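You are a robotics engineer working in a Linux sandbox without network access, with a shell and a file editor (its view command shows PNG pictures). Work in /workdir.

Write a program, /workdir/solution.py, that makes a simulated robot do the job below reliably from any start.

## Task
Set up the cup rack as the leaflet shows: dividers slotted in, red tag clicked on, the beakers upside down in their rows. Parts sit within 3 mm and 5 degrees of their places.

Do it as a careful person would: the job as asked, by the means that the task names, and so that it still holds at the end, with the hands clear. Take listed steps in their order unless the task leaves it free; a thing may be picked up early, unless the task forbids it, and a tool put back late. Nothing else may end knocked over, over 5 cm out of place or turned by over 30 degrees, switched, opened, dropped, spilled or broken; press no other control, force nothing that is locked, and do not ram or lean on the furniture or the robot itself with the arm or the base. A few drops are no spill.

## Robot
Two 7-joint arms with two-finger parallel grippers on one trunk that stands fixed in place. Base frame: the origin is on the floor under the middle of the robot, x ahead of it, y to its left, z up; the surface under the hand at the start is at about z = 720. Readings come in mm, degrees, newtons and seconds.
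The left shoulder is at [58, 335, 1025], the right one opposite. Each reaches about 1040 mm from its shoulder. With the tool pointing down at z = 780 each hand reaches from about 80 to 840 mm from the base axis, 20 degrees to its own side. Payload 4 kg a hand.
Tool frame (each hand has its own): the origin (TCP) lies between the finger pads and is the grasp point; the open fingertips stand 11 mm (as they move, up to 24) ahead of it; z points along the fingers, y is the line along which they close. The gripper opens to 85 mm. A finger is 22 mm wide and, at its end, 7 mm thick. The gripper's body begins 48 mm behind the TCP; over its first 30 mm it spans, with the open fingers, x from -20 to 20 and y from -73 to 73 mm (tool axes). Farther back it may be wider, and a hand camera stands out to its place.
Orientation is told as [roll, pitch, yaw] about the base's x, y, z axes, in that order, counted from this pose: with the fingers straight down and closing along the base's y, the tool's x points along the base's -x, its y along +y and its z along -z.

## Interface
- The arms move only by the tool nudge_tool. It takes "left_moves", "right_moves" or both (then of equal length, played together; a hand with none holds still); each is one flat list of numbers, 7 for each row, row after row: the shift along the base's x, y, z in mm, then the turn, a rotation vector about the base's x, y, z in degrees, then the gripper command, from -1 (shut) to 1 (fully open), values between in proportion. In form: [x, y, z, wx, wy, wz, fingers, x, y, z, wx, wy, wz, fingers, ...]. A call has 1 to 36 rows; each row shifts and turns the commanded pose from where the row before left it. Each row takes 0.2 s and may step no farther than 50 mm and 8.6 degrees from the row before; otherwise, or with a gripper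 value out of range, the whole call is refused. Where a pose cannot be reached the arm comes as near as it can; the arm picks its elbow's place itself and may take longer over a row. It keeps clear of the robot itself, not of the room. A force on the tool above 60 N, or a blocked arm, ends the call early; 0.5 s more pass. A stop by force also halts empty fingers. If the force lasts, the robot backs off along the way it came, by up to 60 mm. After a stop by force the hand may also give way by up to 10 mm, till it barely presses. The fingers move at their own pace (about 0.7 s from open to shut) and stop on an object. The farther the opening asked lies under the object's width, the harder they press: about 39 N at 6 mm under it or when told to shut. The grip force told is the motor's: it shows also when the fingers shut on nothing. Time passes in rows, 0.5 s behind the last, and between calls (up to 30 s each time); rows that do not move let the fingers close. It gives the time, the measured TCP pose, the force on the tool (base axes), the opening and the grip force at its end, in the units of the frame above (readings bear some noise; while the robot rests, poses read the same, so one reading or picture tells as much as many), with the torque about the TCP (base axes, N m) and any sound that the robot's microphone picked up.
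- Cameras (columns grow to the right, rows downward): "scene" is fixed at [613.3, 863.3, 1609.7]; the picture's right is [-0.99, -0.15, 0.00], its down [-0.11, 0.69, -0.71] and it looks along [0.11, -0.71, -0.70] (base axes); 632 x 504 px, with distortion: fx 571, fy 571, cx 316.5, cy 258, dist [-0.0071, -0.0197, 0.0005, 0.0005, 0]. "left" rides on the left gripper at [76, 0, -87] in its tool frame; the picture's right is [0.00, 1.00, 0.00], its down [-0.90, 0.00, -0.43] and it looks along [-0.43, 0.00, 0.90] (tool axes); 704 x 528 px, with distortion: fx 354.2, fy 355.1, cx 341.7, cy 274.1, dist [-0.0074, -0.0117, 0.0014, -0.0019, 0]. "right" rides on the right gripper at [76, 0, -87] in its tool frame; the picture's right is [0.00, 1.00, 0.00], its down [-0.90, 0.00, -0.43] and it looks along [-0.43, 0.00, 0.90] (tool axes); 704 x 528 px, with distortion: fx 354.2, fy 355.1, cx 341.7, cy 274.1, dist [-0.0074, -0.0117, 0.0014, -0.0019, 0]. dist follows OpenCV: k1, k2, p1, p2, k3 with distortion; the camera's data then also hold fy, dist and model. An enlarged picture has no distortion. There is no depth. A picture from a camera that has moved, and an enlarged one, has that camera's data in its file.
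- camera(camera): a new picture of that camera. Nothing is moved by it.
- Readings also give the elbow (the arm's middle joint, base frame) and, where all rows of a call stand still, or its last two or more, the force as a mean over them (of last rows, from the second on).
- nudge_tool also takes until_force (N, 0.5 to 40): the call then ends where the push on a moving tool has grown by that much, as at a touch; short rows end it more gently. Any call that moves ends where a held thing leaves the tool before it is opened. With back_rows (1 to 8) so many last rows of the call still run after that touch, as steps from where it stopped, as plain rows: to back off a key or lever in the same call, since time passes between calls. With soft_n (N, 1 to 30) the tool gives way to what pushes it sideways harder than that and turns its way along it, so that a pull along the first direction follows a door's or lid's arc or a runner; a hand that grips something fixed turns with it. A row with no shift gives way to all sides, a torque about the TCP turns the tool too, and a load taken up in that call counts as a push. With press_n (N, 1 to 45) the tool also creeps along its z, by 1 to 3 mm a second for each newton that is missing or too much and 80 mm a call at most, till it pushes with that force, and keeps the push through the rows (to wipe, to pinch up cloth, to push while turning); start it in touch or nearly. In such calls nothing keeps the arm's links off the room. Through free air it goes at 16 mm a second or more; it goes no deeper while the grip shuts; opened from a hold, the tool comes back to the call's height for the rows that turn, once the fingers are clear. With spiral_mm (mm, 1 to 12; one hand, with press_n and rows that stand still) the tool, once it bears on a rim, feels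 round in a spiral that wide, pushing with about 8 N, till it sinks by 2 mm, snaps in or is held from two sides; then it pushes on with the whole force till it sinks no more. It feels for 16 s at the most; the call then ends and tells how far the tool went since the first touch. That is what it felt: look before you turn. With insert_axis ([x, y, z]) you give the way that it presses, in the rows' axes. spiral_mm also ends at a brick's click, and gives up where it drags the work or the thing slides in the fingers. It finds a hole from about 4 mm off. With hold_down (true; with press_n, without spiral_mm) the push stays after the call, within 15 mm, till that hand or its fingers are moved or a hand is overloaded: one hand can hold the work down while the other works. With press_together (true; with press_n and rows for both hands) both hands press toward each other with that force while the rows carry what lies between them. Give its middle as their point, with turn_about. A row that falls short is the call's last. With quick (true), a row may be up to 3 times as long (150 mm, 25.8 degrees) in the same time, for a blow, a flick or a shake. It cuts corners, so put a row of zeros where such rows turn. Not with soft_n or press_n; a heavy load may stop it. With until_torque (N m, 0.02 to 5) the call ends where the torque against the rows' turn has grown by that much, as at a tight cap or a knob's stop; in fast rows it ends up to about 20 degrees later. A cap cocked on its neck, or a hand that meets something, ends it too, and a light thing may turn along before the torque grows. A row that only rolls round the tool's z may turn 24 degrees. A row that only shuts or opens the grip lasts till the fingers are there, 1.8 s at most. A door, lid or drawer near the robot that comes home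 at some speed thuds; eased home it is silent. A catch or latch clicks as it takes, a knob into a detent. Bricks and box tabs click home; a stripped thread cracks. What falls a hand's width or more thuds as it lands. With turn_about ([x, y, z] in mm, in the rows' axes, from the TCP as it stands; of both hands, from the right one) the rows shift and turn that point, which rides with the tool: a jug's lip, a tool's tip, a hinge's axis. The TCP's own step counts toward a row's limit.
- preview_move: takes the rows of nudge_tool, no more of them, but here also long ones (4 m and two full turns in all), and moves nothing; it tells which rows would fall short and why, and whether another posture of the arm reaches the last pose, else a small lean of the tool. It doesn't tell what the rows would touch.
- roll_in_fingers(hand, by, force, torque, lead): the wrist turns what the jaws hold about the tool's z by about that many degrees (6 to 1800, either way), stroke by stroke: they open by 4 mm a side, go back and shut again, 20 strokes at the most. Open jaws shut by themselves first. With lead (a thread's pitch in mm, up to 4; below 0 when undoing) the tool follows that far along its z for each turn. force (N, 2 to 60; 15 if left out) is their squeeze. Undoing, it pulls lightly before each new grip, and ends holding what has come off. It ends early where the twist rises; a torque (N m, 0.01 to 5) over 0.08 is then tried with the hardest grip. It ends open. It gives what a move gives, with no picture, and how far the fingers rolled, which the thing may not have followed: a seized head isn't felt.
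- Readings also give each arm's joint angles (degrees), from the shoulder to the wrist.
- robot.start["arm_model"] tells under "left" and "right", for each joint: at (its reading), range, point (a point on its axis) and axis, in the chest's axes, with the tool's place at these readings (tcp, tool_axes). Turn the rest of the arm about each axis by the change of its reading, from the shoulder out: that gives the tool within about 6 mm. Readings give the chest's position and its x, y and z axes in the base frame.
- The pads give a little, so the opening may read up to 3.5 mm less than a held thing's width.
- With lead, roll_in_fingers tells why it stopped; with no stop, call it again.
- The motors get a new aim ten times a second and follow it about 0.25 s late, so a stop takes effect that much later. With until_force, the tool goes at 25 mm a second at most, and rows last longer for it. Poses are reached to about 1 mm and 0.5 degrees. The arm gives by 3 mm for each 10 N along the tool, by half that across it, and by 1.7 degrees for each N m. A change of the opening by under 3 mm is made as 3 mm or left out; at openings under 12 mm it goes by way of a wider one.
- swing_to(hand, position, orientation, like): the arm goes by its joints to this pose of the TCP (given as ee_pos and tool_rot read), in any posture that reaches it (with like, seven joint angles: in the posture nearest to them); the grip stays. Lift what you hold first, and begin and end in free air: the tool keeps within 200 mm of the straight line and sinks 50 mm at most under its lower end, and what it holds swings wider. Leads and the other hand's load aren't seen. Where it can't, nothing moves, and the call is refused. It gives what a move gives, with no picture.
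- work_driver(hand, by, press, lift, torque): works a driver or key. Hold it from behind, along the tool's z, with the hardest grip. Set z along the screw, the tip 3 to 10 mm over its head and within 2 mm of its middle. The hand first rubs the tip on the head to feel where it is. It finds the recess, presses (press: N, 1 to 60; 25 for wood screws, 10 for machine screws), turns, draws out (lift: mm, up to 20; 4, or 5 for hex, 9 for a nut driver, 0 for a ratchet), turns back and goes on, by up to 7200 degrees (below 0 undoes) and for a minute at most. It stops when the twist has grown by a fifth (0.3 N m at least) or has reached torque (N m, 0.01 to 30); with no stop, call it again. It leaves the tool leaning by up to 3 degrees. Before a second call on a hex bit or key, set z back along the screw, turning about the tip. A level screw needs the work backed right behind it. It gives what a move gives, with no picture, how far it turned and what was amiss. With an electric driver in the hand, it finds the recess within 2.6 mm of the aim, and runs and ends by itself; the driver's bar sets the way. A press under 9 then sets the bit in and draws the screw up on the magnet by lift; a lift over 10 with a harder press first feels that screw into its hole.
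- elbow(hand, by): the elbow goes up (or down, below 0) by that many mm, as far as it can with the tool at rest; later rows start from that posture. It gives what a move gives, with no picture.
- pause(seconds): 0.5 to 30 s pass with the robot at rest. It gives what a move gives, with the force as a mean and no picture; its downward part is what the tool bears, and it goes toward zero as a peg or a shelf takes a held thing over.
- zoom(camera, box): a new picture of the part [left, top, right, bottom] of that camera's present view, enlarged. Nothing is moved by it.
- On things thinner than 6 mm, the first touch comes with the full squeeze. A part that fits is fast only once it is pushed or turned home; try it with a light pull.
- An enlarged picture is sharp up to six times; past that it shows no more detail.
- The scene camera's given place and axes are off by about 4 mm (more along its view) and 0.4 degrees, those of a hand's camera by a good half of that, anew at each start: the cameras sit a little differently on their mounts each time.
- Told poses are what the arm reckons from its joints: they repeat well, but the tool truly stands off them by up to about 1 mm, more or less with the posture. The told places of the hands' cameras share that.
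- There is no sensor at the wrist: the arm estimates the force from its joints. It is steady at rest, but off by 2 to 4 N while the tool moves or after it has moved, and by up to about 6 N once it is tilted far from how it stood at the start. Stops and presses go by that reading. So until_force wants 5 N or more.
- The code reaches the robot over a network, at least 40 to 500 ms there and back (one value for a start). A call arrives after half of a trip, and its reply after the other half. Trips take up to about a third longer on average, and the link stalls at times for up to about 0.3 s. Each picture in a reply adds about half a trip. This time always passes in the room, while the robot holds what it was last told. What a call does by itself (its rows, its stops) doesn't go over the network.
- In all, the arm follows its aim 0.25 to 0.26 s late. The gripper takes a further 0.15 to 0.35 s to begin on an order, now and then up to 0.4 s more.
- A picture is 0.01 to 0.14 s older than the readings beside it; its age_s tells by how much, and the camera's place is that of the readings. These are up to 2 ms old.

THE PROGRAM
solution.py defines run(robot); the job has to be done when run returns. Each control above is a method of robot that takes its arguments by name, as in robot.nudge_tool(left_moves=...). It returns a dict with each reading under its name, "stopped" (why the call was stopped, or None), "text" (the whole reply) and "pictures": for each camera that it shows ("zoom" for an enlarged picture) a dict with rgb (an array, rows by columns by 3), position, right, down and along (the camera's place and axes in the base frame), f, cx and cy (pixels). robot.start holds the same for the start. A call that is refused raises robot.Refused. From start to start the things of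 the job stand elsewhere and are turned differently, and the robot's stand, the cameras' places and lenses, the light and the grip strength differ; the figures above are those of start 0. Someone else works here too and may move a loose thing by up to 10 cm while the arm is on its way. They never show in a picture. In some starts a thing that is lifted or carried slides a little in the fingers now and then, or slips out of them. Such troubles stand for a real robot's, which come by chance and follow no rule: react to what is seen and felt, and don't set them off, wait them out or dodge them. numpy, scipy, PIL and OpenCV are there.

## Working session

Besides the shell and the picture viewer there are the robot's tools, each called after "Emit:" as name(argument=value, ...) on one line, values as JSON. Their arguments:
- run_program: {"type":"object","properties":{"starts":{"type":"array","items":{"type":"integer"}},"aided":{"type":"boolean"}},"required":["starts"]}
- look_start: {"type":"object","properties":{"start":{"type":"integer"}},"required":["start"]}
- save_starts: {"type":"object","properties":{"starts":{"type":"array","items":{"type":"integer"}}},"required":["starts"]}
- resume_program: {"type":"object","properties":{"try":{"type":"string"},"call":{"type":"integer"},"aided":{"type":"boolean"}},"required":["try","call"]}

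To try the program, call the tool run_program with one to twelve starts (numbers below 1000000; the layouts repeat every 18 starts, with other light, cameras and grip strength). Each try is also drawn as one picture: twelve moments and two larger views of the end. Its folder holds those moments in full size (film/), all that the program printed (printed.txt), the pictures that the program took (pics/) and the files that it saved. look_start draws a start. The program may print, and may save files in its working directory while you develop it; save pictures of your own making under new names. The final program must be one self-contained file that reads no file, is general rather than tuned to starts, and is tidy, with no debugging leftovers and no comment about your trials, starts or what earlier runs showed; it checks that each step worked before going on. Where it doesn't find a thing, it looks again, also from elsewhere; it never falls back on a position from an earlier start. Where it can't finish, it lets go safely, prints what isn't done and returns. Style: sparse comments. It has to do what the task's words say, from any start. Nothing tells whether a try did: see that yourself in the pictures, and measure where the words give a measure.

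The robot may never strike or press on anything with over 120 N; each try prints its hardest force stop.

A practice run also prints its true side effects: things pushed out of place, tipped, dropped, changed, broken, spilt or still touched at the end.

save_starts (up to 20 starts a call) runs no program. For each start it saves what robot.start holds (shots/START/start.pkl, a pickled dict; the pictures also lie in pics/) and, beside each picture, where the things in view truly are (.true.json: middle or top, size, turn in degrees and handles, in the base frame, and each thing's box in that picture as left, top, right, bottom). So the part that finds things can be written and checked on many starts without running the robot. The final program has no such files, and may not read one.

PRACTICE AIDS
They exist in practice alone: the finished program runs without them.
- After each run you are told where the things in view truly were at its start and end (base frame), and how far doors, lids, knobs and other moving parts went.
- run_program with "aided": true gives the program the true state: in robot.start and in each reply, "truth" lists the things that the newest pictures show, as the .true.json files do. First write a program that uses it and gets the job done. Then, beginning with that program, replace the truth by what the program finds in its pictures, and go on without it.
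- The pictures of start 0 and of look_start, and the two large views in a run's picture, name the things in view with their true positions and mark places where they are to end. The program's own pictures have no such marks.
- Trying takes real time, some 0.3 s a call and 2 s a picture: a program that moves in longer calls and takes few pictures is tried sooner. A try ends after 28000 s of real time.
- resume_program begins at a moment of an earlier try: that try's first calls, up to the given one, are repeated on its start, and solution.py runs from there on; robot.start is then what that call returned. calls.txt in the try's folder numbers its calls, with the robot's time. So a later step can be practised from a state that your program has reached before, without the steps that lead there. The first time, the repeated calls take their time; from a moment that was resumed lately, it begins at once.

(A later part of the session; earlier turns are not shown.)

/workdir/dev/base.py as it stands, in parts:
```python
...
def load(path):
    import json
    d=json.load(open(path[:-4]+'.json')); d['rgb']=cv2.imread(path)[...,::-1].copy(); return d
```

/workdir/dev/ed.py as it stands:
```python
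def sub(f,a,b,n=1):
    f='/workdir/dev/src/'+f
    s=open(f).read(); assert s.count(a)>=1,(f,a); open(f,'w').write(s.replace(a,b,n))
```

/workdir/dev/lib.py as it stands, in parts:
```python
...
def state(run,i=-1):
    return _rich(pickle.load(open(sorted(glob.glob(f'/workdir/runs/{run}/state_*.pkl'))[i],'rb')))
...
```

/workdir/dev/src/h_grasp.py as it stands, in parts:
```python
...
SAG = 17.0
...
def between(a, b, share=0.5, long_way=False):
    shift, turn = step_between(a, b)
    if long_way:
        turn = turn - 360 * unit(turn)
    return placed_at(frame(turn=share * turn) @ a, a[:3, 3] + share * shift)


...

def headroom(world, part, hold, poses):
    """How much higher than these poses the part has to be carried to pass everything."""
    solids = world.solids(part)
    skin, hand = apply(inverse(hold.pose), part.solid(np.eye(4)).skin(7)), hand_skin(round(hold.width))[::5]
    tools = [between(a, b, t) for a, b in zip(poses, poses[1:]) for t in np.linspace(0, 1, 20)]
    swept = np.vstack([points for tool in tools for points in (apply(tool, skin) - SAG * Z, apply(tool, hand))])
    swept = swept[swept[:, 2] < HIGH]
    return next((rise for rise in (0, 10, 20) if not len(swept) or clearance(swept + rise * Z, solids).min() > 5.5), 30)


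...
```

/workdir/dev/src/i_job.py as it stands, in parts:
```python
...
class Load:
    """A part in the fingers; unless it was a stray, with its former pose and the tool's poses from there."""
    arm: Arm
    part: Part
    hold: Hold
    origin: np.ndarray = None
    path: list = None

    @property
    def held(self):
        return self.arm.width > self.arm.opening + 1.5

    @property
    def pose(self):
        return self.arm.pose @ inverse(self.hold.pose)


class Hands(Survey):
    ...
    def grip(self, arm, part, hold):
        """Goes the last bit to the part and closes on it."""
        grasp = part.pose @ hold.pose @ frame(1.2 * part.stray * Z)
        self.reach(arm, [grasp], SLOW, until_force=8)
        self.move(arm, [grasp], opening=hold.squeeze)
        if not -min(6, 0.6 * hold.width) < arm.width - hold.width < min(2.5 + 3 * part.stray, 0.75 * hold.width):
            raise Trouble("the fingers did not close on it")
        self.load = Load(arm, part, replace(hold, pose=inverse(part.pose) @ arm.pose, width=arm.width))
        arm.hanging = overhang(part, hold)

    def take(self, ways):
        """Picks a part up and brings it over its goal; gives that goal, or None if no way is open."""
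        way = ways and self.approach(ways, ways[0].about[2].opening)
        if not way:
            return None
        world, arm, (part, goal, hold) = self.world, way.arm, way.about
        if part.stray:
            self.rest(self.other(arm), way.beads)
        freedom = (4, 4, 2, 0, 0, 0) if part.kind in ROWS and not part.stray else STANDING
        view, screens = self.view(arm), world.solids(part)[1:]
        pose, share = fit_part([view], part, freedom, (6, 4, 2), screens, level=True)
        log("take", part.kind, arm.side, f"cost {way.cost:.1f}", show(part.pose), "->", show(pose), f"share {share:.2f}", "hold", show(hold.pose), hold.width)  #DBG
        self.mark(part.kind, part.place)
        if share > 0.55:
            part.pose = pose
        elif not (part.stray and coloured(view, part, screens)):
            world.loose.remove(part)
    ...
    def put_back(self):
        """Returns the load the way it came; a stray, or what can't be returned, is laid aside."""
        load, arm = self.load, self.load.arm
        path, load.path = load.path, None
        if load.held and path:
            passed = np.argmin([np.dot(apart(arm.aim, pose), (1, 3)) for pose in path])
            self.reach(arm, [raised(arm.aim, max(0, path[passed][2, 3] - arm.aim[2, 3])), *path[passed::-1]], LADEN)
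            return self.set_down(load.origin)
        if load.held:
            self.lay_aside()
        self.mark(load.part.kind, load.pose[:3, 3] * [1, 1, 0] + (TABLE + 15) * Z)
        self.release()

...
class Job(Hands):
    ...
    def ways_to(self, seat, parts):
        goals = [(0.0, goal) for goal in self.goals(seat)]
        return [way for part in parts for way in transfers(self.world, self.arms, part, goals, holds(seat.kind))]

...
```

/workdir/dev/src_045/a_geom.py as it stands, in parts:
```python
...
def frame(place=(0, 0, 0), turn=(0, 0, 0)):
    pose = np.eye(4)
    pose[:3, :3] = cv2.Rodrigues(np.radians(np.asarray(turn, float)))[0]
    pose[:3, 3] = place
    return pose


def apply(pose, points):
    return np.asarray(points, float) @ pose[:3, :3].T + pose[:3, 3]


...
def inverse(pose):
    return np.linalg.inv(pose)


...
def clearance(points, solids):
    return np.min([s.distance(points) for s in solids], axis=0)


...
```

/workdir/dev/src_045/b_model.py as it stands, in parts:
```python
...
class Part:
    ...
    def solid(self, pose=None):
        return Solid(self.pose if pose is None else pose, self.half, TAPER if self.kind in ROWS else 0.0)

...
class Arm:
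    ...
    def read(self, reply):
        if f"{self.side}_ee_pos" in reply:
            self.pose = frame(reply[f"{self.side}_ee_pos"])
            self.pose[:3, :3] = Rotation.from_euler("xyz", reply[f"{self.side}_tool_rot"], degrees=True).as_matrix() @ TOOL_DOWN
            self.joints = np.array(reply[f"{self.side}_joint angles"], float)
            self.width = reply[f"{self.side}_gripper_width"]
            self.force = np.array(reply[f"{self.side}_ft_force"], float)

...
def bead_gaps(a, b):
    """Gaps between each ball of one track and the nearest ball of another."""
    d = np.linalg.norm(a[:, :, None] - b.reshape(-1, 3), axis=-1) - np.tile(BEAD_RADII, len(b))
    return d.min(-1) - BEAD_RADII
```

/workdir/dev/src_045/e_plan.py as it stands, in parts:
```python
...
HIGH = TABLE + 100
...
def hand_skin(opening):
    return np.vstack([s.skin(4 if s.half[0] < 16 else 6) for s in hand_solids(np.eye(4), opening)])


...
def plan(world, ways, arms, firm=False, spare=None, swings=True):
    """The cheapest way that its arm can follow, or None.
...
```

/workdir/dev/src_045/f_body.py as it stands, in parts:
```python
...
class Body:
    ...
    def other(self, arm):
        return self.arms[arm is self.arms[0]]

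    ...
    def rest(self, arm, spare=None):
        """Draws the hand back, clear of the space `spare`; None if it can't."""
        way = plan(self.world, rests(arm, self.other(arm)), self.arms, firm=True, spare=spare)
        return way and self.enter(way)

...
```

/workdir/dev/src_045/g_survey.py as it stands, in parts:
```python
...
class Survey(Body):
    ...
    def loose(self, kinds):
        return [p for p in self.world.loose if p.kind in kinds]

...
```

```bash
cd /workdir && cat > /tmp/e.py <<'EOF'
exec(open('dev/ed.py').read())
sub('h_grasp.py','''def headroom(world, part, hold, poses):
    """How much higher than these poses the part has to be carried to pass everything."""
    solids = world.solids(part)
    skin, hand = apply(inverse(hold.pose), part.solid(np.eye(4)).skin(7)), hand_skin(round(hold.width))[::5]
    tools = [between(a, b, t) for a, b in zip(poses, poses[1:]) for t in np.linspace(0, 1, 20)]
    swept = np.vstack([points for tool in tools for points in (apply(tool, skin) - SAG * Z, apply(tool, hand))])
    swept = swept[swept[:, 2] < HIGH]
''','''def sweep(points, poses):
    """Where points of the tool's frame pass on straight runs between the poses."""
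    return np.vstack([apply(between(a, b, t), points) for a, b in zip(poses, poses[1:]) for t in np.linspace(0, 1, 20)])


def held_skin(part, hold):
    return apply(inverse(hold.pose), part.solid(np.eye(4)).skin(7))


def headroom(world, part, hold, poses):
    """How much higher than these poses the part has to be carried to pass everything."""
    solids = world.solids(part)
    swept = np.vstack([sweep(held_skin(part, hold), poses) - SAG * Z, sweep(hand_skin(round(hold.width))[::5], poses)])
    swept = swept[swept[:, 2] < HIGH]
''')
sub('i_job.py','''        if part.stray:
            self.rest(self.other(arm), way.beads)
''','''        if part.stray or clearance(sweep(held_skin(part, hold), way.poses[1:]), self.other(arm).solids()).min() < 60:
            self.rest(self.other(arm), way.beads)
''')
sub('i_job.py','''        path, load.path = load.path, None
        if load.held and path:
''','''        path, load.path = load.path, None
        if load.held:
            self.rest(self.other(arm))
        if load.held and path:
''')
sub('i_job.py','''        grasp = part.pose @ hold.pose @ frame(1.2 * part.stray * Z)
''','''        grasp = frame(arm.lag()) @ part.pose @ hold.pose @ frame(1.2 * part.stray * Z)
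''')
sub('b_model.py','''    @property
    def now(self):
''','''    def lag(self):
        """The sideways shift that makes up for most of what the hand stands off its aim."""
        return 0.75 * np.clip((self.aim - self.pose)[:3, 3], -3, 3) * [1, 1, 0]

    @property
    def now(self):
''')
EOF
python3 /tmp/e.py; cat > /tmp/t5.py <<'EOF'
exec(open('/workdir/dev/lib.py').read())
log=lambda *a:None
for run in ['046_start406','046_start405','046_start411']:
  for i in range(0,8):
    job=state(run,i); job.load=None; w=job.world
    seat=[s for s in w.seats if not s.filled][0]
    if seat.kind=='tag': continue
    way=plan(w,job.ways_to(seat,job.loose([seat.kind])),job.arms)
    part,goal,hold=way.about
    o=job.other(way.arm)
    t0=time.time()
    print(run,seat.name,way.arm.side,'beads %.0f'%bead_gaps(o.now,way.beads).min(),'part %.0f'%clearance(sweep(held_skin(part,hold),way.poses[1:]),o.solids()).min(),'%.2fs'%(time.time()-t0))
EOF
python3 /tmp/t5.py
```

```text
046_start406 back long divider right beads -30 part 172 0.09s
046_start406 front long divider left beads 41 part -3 0.09s
046_start406 right short divider right beads -76 part -3 0.07s
046_start406 middle short divider left beads -58 part 27 0.07s
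046_start406 left short divider left beads 130 part 321 0.07s
046_start406 brown beaker 1 right beads 35 part 159 0.07s
046_start406 brown beaker 2 right beads 35 part 97 0.08s
046_start405 back long divider left beads 36 part 180 0.09s
046_start405 front long divider left beads 10 part 75 0.09s
046_start405 right short divider left beads -51 part 101 0.07s
046_start405 middle short divider left beads 132 part 287 0.07s
046_start405 left short divider left beads 61 part 221 0.07s
046_start405 brown beaker 1 right beads -31 part 154 0.08s
046_start405 brown beaker 2 right beads 297 part 413 0.08s
046_start411 back long divider right beads 23 part 315 0.10s
046_start411 front long divider right beads 27 part 86 0.09s
046_start411 right short divider right beads 102 part 94 0.07s
046_start411 middle short divider right beads 12 part -2 0.07s
046_start411 left short divider right beads 12 part -1 0.07s
046_start411 brown beaker 1 right beads 26 part 107 0.08s
046_start411 brown beaker 2 right beads 34 part 158 0.08s
```

```bash
cd /workdir && ls && ls dev dev/src && wc -l dev/src/*.py && cat dev/build.py
```

```text
dev
pics
runs
shots
solution.py
start0
dev:
a.png
acc.py
arr.sh
b.png
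base.py
bias.py
build.py
cut.sh
e1.py
e2.py
e3.py
e4.py
ed.py
lib.py
mont.py
mv.py
rect.py
rep.py
rep2.py
seq.py
sim.py
slides.py
slips.py
solution_final_033.py
solution_final_035.py
solution_final_046.py
src
src_019
src_020
src_024
src_025
src_028
src_029
src_033
src_035
src_045
t1.py
t_alias.py
t_drift.py
t_ik.py
t_pad.py
t_tag.py
x_all.py
x_dbg.py
x_div.py
x_drop.py
x_survey.py
x_tag.py
x_tag2.py

dev/src:
a_geom.py
b_model.py
c_view.py
d_find.py
e_plan.py
f_body.py
g_survey.py
h_grasp.py
i_job.py
   137 dev/src/a_geom.py
   277 dev/src/b_model.py
   186 dev/src/c_view.py
   376 dev/src/d_find.py
   222 dev/src/e_plan.py
   159 dev/src/f_body.py
   210 dev/src/g_survey.py
   306 dev/src/h_grasp.py
   550 dev/src/i_job.py
  2423 total
import glob,sys,re,base64
args=sys.argv[1:]
final='--final' in args
state=[a for a in args if a.endswith('.pkl')]
extra=[a for a in args if a.endswith('.py')]
s=''.join(open(f).read() for f in sorted(glob.glob('/workdir/dev/src/*.py'))+([] if final else ['/workdir/dev/x_dbg.py'])+extra)
s=''.join(l.replace('  #FINAL','') for l in s.splitlines(True) if not l.rstrip().endswith('#DBG' if final else '#FINAL'))
if state: s+='\nSTATE = %r\n'%base64.b64encode(open(state[0],'rb').read())
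for a in args:
    if '=' in a: s+='\n'+a+'\n'
compile(s,'solution.py','exec')
open('/workdir/solution.py','w').write(s)
print(len(s.splitlines()),'lines')
```

```bash
cd /workdir && cat dev/src/a_geom.py dev/src/b_model.py
```

```text
"""Sets up the cup rack as its leaflet shows: dividers, red tag, then the beakers row by row.

Poses are 4x4 matrices in the base frame; lengths are in mm and angles in degrees.
"""
import functools
import itertools
from dataclasses import dataclass, replace

import cv2
import numpy as np
from scipy import ndimage
from scipy.spatial import ConvexHull
from scipy.spatial.transform import Rotation

TABLE = 720.0
SIDES = ("left", "right")
X, Y, Z = np.eye(3)
np.set_printoptions(suppress=True, precision=1, linewidth=250)  #DBG
def log(*a): print(*a, flush=True, file=open('log.txt', 'a'))  #DBG
def keep(body, view): view.n = body.calls; return view  #DBG
def sounds(reply): return " ".join(l for l in reply["text"].splitlines() if "sound" in l.lower() or "heard" in l.lower())  #DBG
def show(p): return f"{p[:3, 3].round(2).tolist()} ypr {Rotation.from_matrix(p[:3, :3]).as_euler('ZYX', degrees=True).round(2).tolist()}"  #DBG


# ---------------------------------------------------------------- geometry

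def frame(place=(0, 0, 0), turn=(0, 0, 0)):
    pose = np.eye(4)
    pose[:3, :3] = cv2.Rodrigues(np.radians(np.asarray(turn, float)))[0]
    pose[:3, 3] = place
    return pose


def apply(pose, points):
    return np.asarray(points, float) @ pose[:3, :3].T + pose[:3, 3]


def local(pose, points):
    return (np.asarray(points, float) - pose[:3, 3]) @ pose[:3, :3]


def inverse(pose):
    return np.linalg.inv(pose)


def raised(pose, height):
    return frame(height * Z) @ pose


def placed_at(pose, place):
    return frame(np.asarray(place) - pose[:3, 3]) @ pose


def pivoted(pose, point, turn):
    return frame(point, turn) @ frame(-np.asarray(point)) @ pose


def unit(v):
    return v / np.maximum(np.linalg.norm(v, axis=-1, keepdims=True), 1e-9)


def heading(v):
    return np.degrees(np.arctan2(v[1], v[0]))


def step_between(a, b):
    """Shift and rotation vector, in the base axes, that lead from pose a to pose b."""
    turn = Rotation.from_matrix(b[..., :3, :3] @ np.swapaxes(a[..., :3, :3], -1, -2))
    return b[..., :3, 3] - a[..., :3, 3], turn.as_rotvec(degrees=True)


def apart(a, b):
    return tuple(np.linalg.norm(v) for v in step_between(a, b))


def close_to(place, others, within):
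    """Whether, seen from above, the place is that close to one of the others."""
    return any(np.linalg.norm((place - other)[:2]) < within for other in others)


def grid(*ranges):
    return np.stack(np.meshgrid(*ranges, indexing="ij"), -1).reshape(-1, len(ranges))


@dataclass(eq=False)
class Solid:
    """A box, or with a taper the cone inside it."""
    pose: np.ndarray
    half: np.ndarray
    taper: float = 0.0

    def distance(self, points):
        p = local(self.pose, points)
        if self.taper:
            radius = self.half[0] - self.taper * np.clip(p[..., 2] + self.half[2], 0, 2 * self.half[2])
            d = np.stack([np.hypot(p[..., 0], p[..., 1]) - radius, abs(p[..., 2]) - self.half[2]], -1)
        else:
            d = abs(p) - self.half
        return np.linalg.norm(np.maximum(d, 0), axis=-1) + np.minimum(d.max(-1), 0)

    def entry(self, eye, rays, margin=0.0):
        """How far along each ray it begins, a cone counted as a cylinder; infinite where it is missed."""
        start, half, way = local(self.pose, eye), self.half + margin, rays @ self.pose[:3, :3] + 1e-9
        a, b = (-half - start) / way, (half - start) / way
        enter, leave = np.minimum(a, b).max(-1), np.maximum(a, b).min(-1)
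        if self.taper:
            speed = (way[..., :2] ** 2).sum(-1)
            nearest = -(way[..., :2] @ start[:2]) / speed
            chord = np.sqrt(np.maximum(nearest ** 2 + (half[0] ** 2 - start[:2] @ start[:2]) / speed, 0))
            enter, leave = np.maximum(enter, nearest - chord), np.minimum(leave, nearest + chord)
        return np.where((enter < leave) & (leave > 0), enter, np.inf)

    def skin(self, spacing):
        p = grid(*[np.linspace(-h, h, int(np.ceil(2 * h / spacing)) + 1) for h in self.half])
        p = p[(abs(p) > self.half - 1e-6).any(1)]
        if self.taper:
            radius = self.half[0] - self.taper * (p[:, 2:] + self.half[2])
            p[:, :2] *= np.minimum(1, radius / np.maximum(np.hypot(p[:, :1], p[:, 1:2]), 1e-6))
        return apply(self.pose, p)


def block(pose, xs, ys, zs):
    ends = np.array([xs, ys, zs], float)
    return Solid(pose @ frame(ends.mean(1)), abs(ends[:, 1] - ends[:, 0]) / 2)


def clearance(points, solids):
    return np.min([s.distance(points) for s in solids], axis=0)


def depths(eye, rays, solids, margin=0.0):
    return functools.reduce(np.minimum, (s.entry(eye, rays, margin) for s in solids), np.full(len(rays), np.inf))


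def hidden(eye, points, solids, margin=0.0):
    return depths(eye, points - eye, solids, margin) < 0.995


# ---------------------------------------------------------------- the things

# The rack's frame lies under its middle: x along the rows, y from the tag's side to the back.
RACK_HALF, RACK_WALL, RACK_FLOOR, RACK_RIM = np.array([142.5, 108.0]), 6.0, 8.0, 54.0
MESH = (RACK_HALF - RACK_WALL) / [12, 9]
PITCH = 69.0
TONGUE = np.array([100.0, -117.0])
LEDGE, LEDGE_TOP, TONGUE_TOP = np.array([100.0, -116.5]), 34.0, 49.0
TRAY_HALF, TRAY_FLOOR, TRAY_RIM = np.array([147.5, 112.5]), 6.0, 17.0
RING = (15.5, 18.7)
ROWS = ("brown", "green", "white")
DIVIDERS = ("long", "short")
# A part's frame lies in its middle, with z up as it sits in the rack.
HALF = {"long": (135.5, 1.5, 21), "short": (101, 1.5, 21), "tag": (15, 6, 15), **dict.fromkeys(ROWS, (28, 28, 37))}
TAPER = 0.085
FLIP = np.diag([1.0, -1.0, -1.0, 1.0])
NOTCHES = {"long": grid((-PITCH, 0, PITCH), [0], [12]), "short": grid((-PITCH / 2, PITCH / 2), [0], [-12])}


def ring(count):
    angle = np.linspace(0, 2 * np.pi, count, endpoint=False)
    return np.c_[np.cos(angle), np.sin(angle), 0 * angle]


@functools.cache
def corners(kind):
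    half = np.array(HALF[kind], float)
    if kind in ROWS:
        return np.vstack([ring(24) * (half[0] - TAPER * (z + half[2])) + z * Z for z in (-half[2], half[2] - 1)])
    signs = grid((-1, 1), (-1, 1), (-1, 1))
    if kind in DIVIDERS:
        return np.vstack([signs * (half - 3 * axis) for axis in (X, Z)])
    rounding = np.where(signs[:, 2:] > 0, 0.9, 0.4)
    return np.vstack([signs * (half - rounding * (1 - axis)) for axis in (X, Y, Z)])


@functools.cache
def surface(kind, count):
    """Points spread evenly over a part, and their normals."""
    hull = ConvexHull(corners(kind))
    a, b, c = hull.points[hull.simplices].transpose(1, 0, 2)
    areas = np.cumsum(np.linalg.norm(np.cross(b - a, c - a), axis=1))
    k = np.searchsorted(areas, (np.arange(count) + 0.5) / count * areas[-1])
    u, v = np.sort(np.arange(count)[:, None] * [0.7549, 0.5698] % 1).T[..., None]
    return u * a[k] + (v - u) * b[k] + (1 - v) * c[k], hull.equations[k, :3]


@dataclass(eq=False)
class Part:
    """A stray is a part that doesn't stand or lie as it did at first."""
    kind: str
    pose: np.ndarray
    stray: bool = False

    @property
    def half(self):
        return np.array(HALF[self.kind], float)

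    @property
    def place(self):
        return self.pose[:3, 3]

    def solid(self, pose=None):
        return Solid(self.pose if pose is None else pose, self.half, TAPER if self.kind in ROWS else 0.0)

    def freedom(self, play):
        """Shifts along and turns about its axes that move its ends by about `play`."""
        return np.r_[np.full(3, play), np.degrees(play / np.sqrt((self.half ** 2).sum() - self.half ** 2))]

    def outskirts(self, pose=None):
        return apply(self.pose if pose is None else pose, corners(self.kind))


@dataclass(eq=False)
class Seat:
    """Where a part belongs, in the rack's frame; for a beaker, also where it was seen and how far off it may be left."""
    name: str
    kind: str
    pose: np.ndarray
    filled: bool = False
    seen: np.ndarray = None
    play: float = 1.6


def seats():
    level = RACK_FLOOR + 21
    for name, row in (("back", 0.5), ("front", -0.5)):
        yield Seat(f"{name} long divider", "long", frame((0, row * PITCH, level)))
    for name, column in (("right", 1), ("middle", 0), ("left", -1)):
        yield Seat(f"{name} short divider", "short", frame((column * PITCH, 0, level), 90 * Z))
    yield Seat("red tag", "tag", frame((*TONGUE, LEDGE_TOP + 15)))
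    for row, colour in enumerate(ROWS):
        for column in range(4):
            place = ((column - 1.5) * PITCH, (1 - row) * PITCH, RACK_FLOOR + 37)
            yield Seat(f"{colour} beaker {column + 1}", colour, frame(place))


def rim_solids(pose, half, wall, height):
    (a, b), (c, d) = half, half - wall
    spans = [((-a, a), (k * d, k * b)) for k in (-1, 1)] + [((k * c, k * a), (-b, b)) for k in (-1, 1)]
    return [block(pose, xs, ys, (0, height)) for xs, ys in spans]


def rack_solids(pose):
    return rim_solids(pose, RACK_HALF, RACK_WALL, RACK_RIM) + [
        block(pose, *(LEDGE[:, None] + [[-18, 18], [-8.5, 8.5]]), (LEDGE_TOP - 4, LEDGE_TOP)),
        block(pose, *(TONGUE[:, None] + [[-11, 11], [-2, 2]]), (LEDGE_TOP, TONGUE_TOP)),
        block(pose, (-RACK_HALF[0], RACK_HALF[0]), (-RACK_HALF[1], RACK_HALF[1]), (0, RACK_FLOOR))]


def tray_solids(pose):
    return rim_solids(pose, TRAY_HALF, 4.0, TRAY_RIM) + [Solid(raised(pose, 3), np.r_[TRAY_HALF, 3])]


def clip_solids(divider):
    return [block(divider, (x - 8, x + 8), (-5.5, 5.5), (-21, -7)) for x in (-65, 65)]


# ---------------------------------------------------------------- the robot's shape and kinematics

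CAMERA = np.array([76.0, 0.0, -87.0])
CAMERA_LEAN = 25.5
WRIST = 309.5
FULL_OPENING = 85.0
TOOL_DOWN = np.diag([-1.0, 1.0, -1.0])


def tool_pose(place, towards, tilt):
    """The tool with its camera on the side `towards` and its fingers leaning that way by `tilt`."""
    return frame(place, towards * Z) @ frame(turn=-tilt * Y) @ frame(turn=180 * X)


def fingertip(opening):
    return float(np.interp(opening, [25, 40, 55, 70, 85], [24.5, 23, 20.5, 16.5, 11]))


def jaw_solids(pose, opening):
    w, tip = opening / 2, fingertip(opening)
    solids = [block(pose, (-20, 20), (-40, 40), (-92, -48))]
    for k in (-1, 1):
        solids += [block(pose, (-11, 11), (k * w, k * (w + 7)), (tip - 38, tip)),
                   block(pose, (-11, 11), (k * (w + 7), k * (w + 13)), (tip - 40, tip - 6)),
                   block(pose, (-15, 15), (k * w, k * (w + 32)), (tip - 60, tip - 42)),
                   block(pose, (-19, 19), (k * w / 2, k * (64 + w / 4)), (-92, tip - 60))]
    return solids


def hand_solids(pose, opening):
    return jaw_solids(pose, opening) + [
        block(pose, (-38, 38), (-38, 38), (-200, -92)), block(pose, (-55, -28), (-18, 18), (-123, -82)),
        block(pose, (64, 102), (-20, 20), (-118, -82)), block(pose, (38, 83), (-50, 50), (-178, -130))]


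HAND_BEADS = np.array([[0, 0, 0, 26], [0, 40, -55, 36], [0, -40, -55, 36], [0, 0, -120, 52], [82, 0, -100, 27],
                       [58, 25, -155, 33], [58, -25, -155, 33], [0, 0, -185, 42], [0, 0, -245, 44]], float)
UPPER_ARM, FOREARM = np.array([0.35, 0.6, 0.8, 1.0]), np.array([0.25, 0.5, 0.75, 1.0])
BEAD_RADII = np.r_[np.full(4, 50.0), np.full(4, 47.0), HAND_BEADS[:, 3]]
TRUNK = [block(np.eye(4), (-80, 30), (-50, 50), (0, 1700)), block(np.eye(4), (-80, 80), (-90, 90), (1400, 1600)),
         block(np.eye(4), (-100, 180), (-470, 470), (0, 745))]


class Arm:
    """One arm's kinematics, for many postures at once, and its latest readings."""

    def __init__(self, side, start):
        model, chest = start["arm_model"][side], np.array(start["chest position"], float)
        self.side = side
        self.zero, self.limits = np.array(model["at"], float), np.array(model["range"], float)
        self.pivots, self.axes = np.array(model["point"]) + chest, unit(np.array(model["axis"], float))
        self.tool = frame(np.array(model["tcp"]) + chest)
        self.tool[:3, :3] = Rotation.from_matrix(np.array(model["tool_axes"]).T).as_matrix()
        self.shoulder = self.pivots[1]
        self.lens, self.camera_error, self.calibrated = View(start["pictures"][side]), np.zeros(3), False
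        self.hanging, self.drift = 0.0, np.zeros(3)
        self.read(start)
        self.aim, self.opening = self.pose, self.width
        self.calibrate(start["pictures"][side])
        self.lens.shift(inverse(self.pose))

    def calibrate(self, picture):
        """Measures where the camera sits, in the first picture that shows the open fingers clearly."""
        error = None if self.calibrated or self.width < 80 else camera_error(View(picture), self.pose, self.width)
        if error is not None:
            self.camera_error, self.calibrated = error, True

    def read(self, reply):
        if f"{self.side}_ee_pos" in reply:
            self.pose = frame(reply[f"{self.side}_ee_pos"])
            self.pose[:3, :3] = Rotation.from_euler("xyz", reply[f"{self.side}_tool_rot"], degrees=True).as_matrix() @ TOOL_DOWN
            self.joints = np.array(reply[f"{self.side}_joint angles"], float)
            self.width = reply[f"{self.side}_gripper_width"]
            self.force = np.array(reply[f"{self.side}_ft_force"], float)

    def chain(self, joints):
        """Tool poses, joint points and joint axes for rows of joint angles."""
        angle = np.radians(joints - self.zero)[..., None, None]
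        turn, shift = np.tile(np.eye(3), (len(joints), 1, 1)), np.zeros((len(joints), 3))
        points, axes = [], []
        for i, (pivot, axis) in enumerate(zip(self.pivots, self.axes)):
            points.append(turn @ pivot + shift)
            axes.append(turn @ axis)
            cross = np.cross(np.eye(3), axis)
            turn = turn @ (np.eye(3) + np.sin(angle[:, i]) * cross + (1 - np.cos(angle[:, i])) * cross @ cross)
            shift = points[-1] - turn @ pivot
        pose = np.tile(np.eye(4), (len(joints), 1, 1))
        pose[:, :3, :3], pose[:, :3, 3] = turn @ self.tool[:3, :3], turn @ self.tool[:3, 3] + shift
        return pose, np.stack(points, 1), np.stack(axes, 1)

    def solve(self, joints, goals, rounds):
        """Least joint motion towards the goals, as the arm itself moves; gives the joints and what is left."""
        for _ in range(rounds):
            pose, points, axes = self.chain(joints)
            shift, turn = step_between(pose, goals)
            miss = np.c_[shift, 300 * np.radians(turn)]
            jacobian = np.concatenate([np.cross(axes, pose[:, None, :3, 3] - points), 300 * axes], 2)
            normal = jacobian.transpose(0, 2, 1) @ jacobian + 100 * np.eye(6)
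            move = np.degrees(jacobian @ np.linalg.solve(normal, miss[..., None]))[..., 0]
            joints = joints + move / np.maximum(1, abs(move).max(1, keepdims=True) / 20)
        return joints, np.linalg.norm(miss, axis=1)

    def trace(self, joints, paths):
        """Joint angles along straight runs between the poses of each path, and whether it stays in reach."""
        track, reached = [joints], np.ones(len(joints), bool)
        for k in range(paths.shape[1] - 1):
            shift, turn = step_between(paths[:, k], paths[:, k + 1])
            count = int(max(np.linalg.norm(shift, axis=1).max() / 35, np.linalg.norm(turn, axis=1).max() / 10)) + 1
            for t in np.arange(1, count + 1) / count:
                goals = paths[:, k].copy()
                goals[:, :3, 3] += t * shift
                goals[:, :3, :3] = Rotation.from_rotvec(t * turn, degrees=True).as_matrix() @ goals[:, :3, :3]
                joints, miss = self.solve(joints, goals, 3)
                reached &= miss < 3
                track.append(joints)
        return np.stack(track, 1), reached

    def postures(self, goals):
        """Several postures for each goal: (goals, postures, joints) and which of them reach it."""
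        seeds = np.array([[0, 40, swivel, 70, roll, bend, 0] for swivel in (-60, -25, 0, 25, 60)
                          for roll, bend in ((0, 45), (90, 45), (-90, 45), (0, -30))], float)
        joints, goals = np.tile(seeds, (len(goals), 1)), np.repeat(goals, len(seeds), 0)
        _, points, _ = self.chain(joints)
        wanted = goals[:, :3, 3] - WRIST * goals[:, :3, 2] - self.shoulder
        joints[:, 0] = (heading(wanted.T) - heading((points[:, 5] - self.shoulder).T)) * self.axes[0, 2]
        joints, miss = self.solve(joints, goals, 25)
        return ((joints + 180) % 360 - 180).reshape(-1, len(seeds), 7), miss.reshape(-1, len(seeds)) < 1

    def slack(self, joints):
        """Degrees to the nearest end of a joint's range."""
        return np.minimum(joints - self.limits[:, 0], self.limits[:, 1] - joints).min(-1)

    def beads(self, joints):
        """Middles of the balls that stand for the arm, for rows of joint angles."""
        pose, points, _ = self.chain(np.atleast_2d(joints))
        shoulder, elbow, wrist = (points[:, None, i] for i in (1, 3, 5))
        hand = HAND_BEADS[:, :3] @ pose[:, :3, :3].transpose(0, 2, 1) + pose[:, None, :3, 3]
        return np.concatenate([shoulder + (elbow - shoulder) * UPPER_ARM[:, None],
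                               elbow + (wrist - elbow) * FOREARM[:, None], hand], 1)

    def lag(self):
        """The sideways shift that makes up for most of what the hand stands off its aim."""
        return 0.75 * np.clip((self.aim - self.pose)[:3, 3], -3, 3) * [1, 1, 0]

    @property
    def now(self):
        return self.beads(self.joints)

    def solids(self):
        links = [Solid(frame(p), np.full(3, 0.9 * r)) for p, r in zip(self.now[0], BEAD_RADII)]
        return hand_solids(self.pose, self.width) + links[:8] + links[-2:]


def bead_gaps(a, b):
    """Gaps between each ball of one track and the nearest ball of another."""
    d = np.linalg.norm(a[:, :, None] - b.reshape(-1, 3), axis=-1) - np.tile(BEAD_RADII, len(b))
    return d.min(-1) - BEAD_RADII
```

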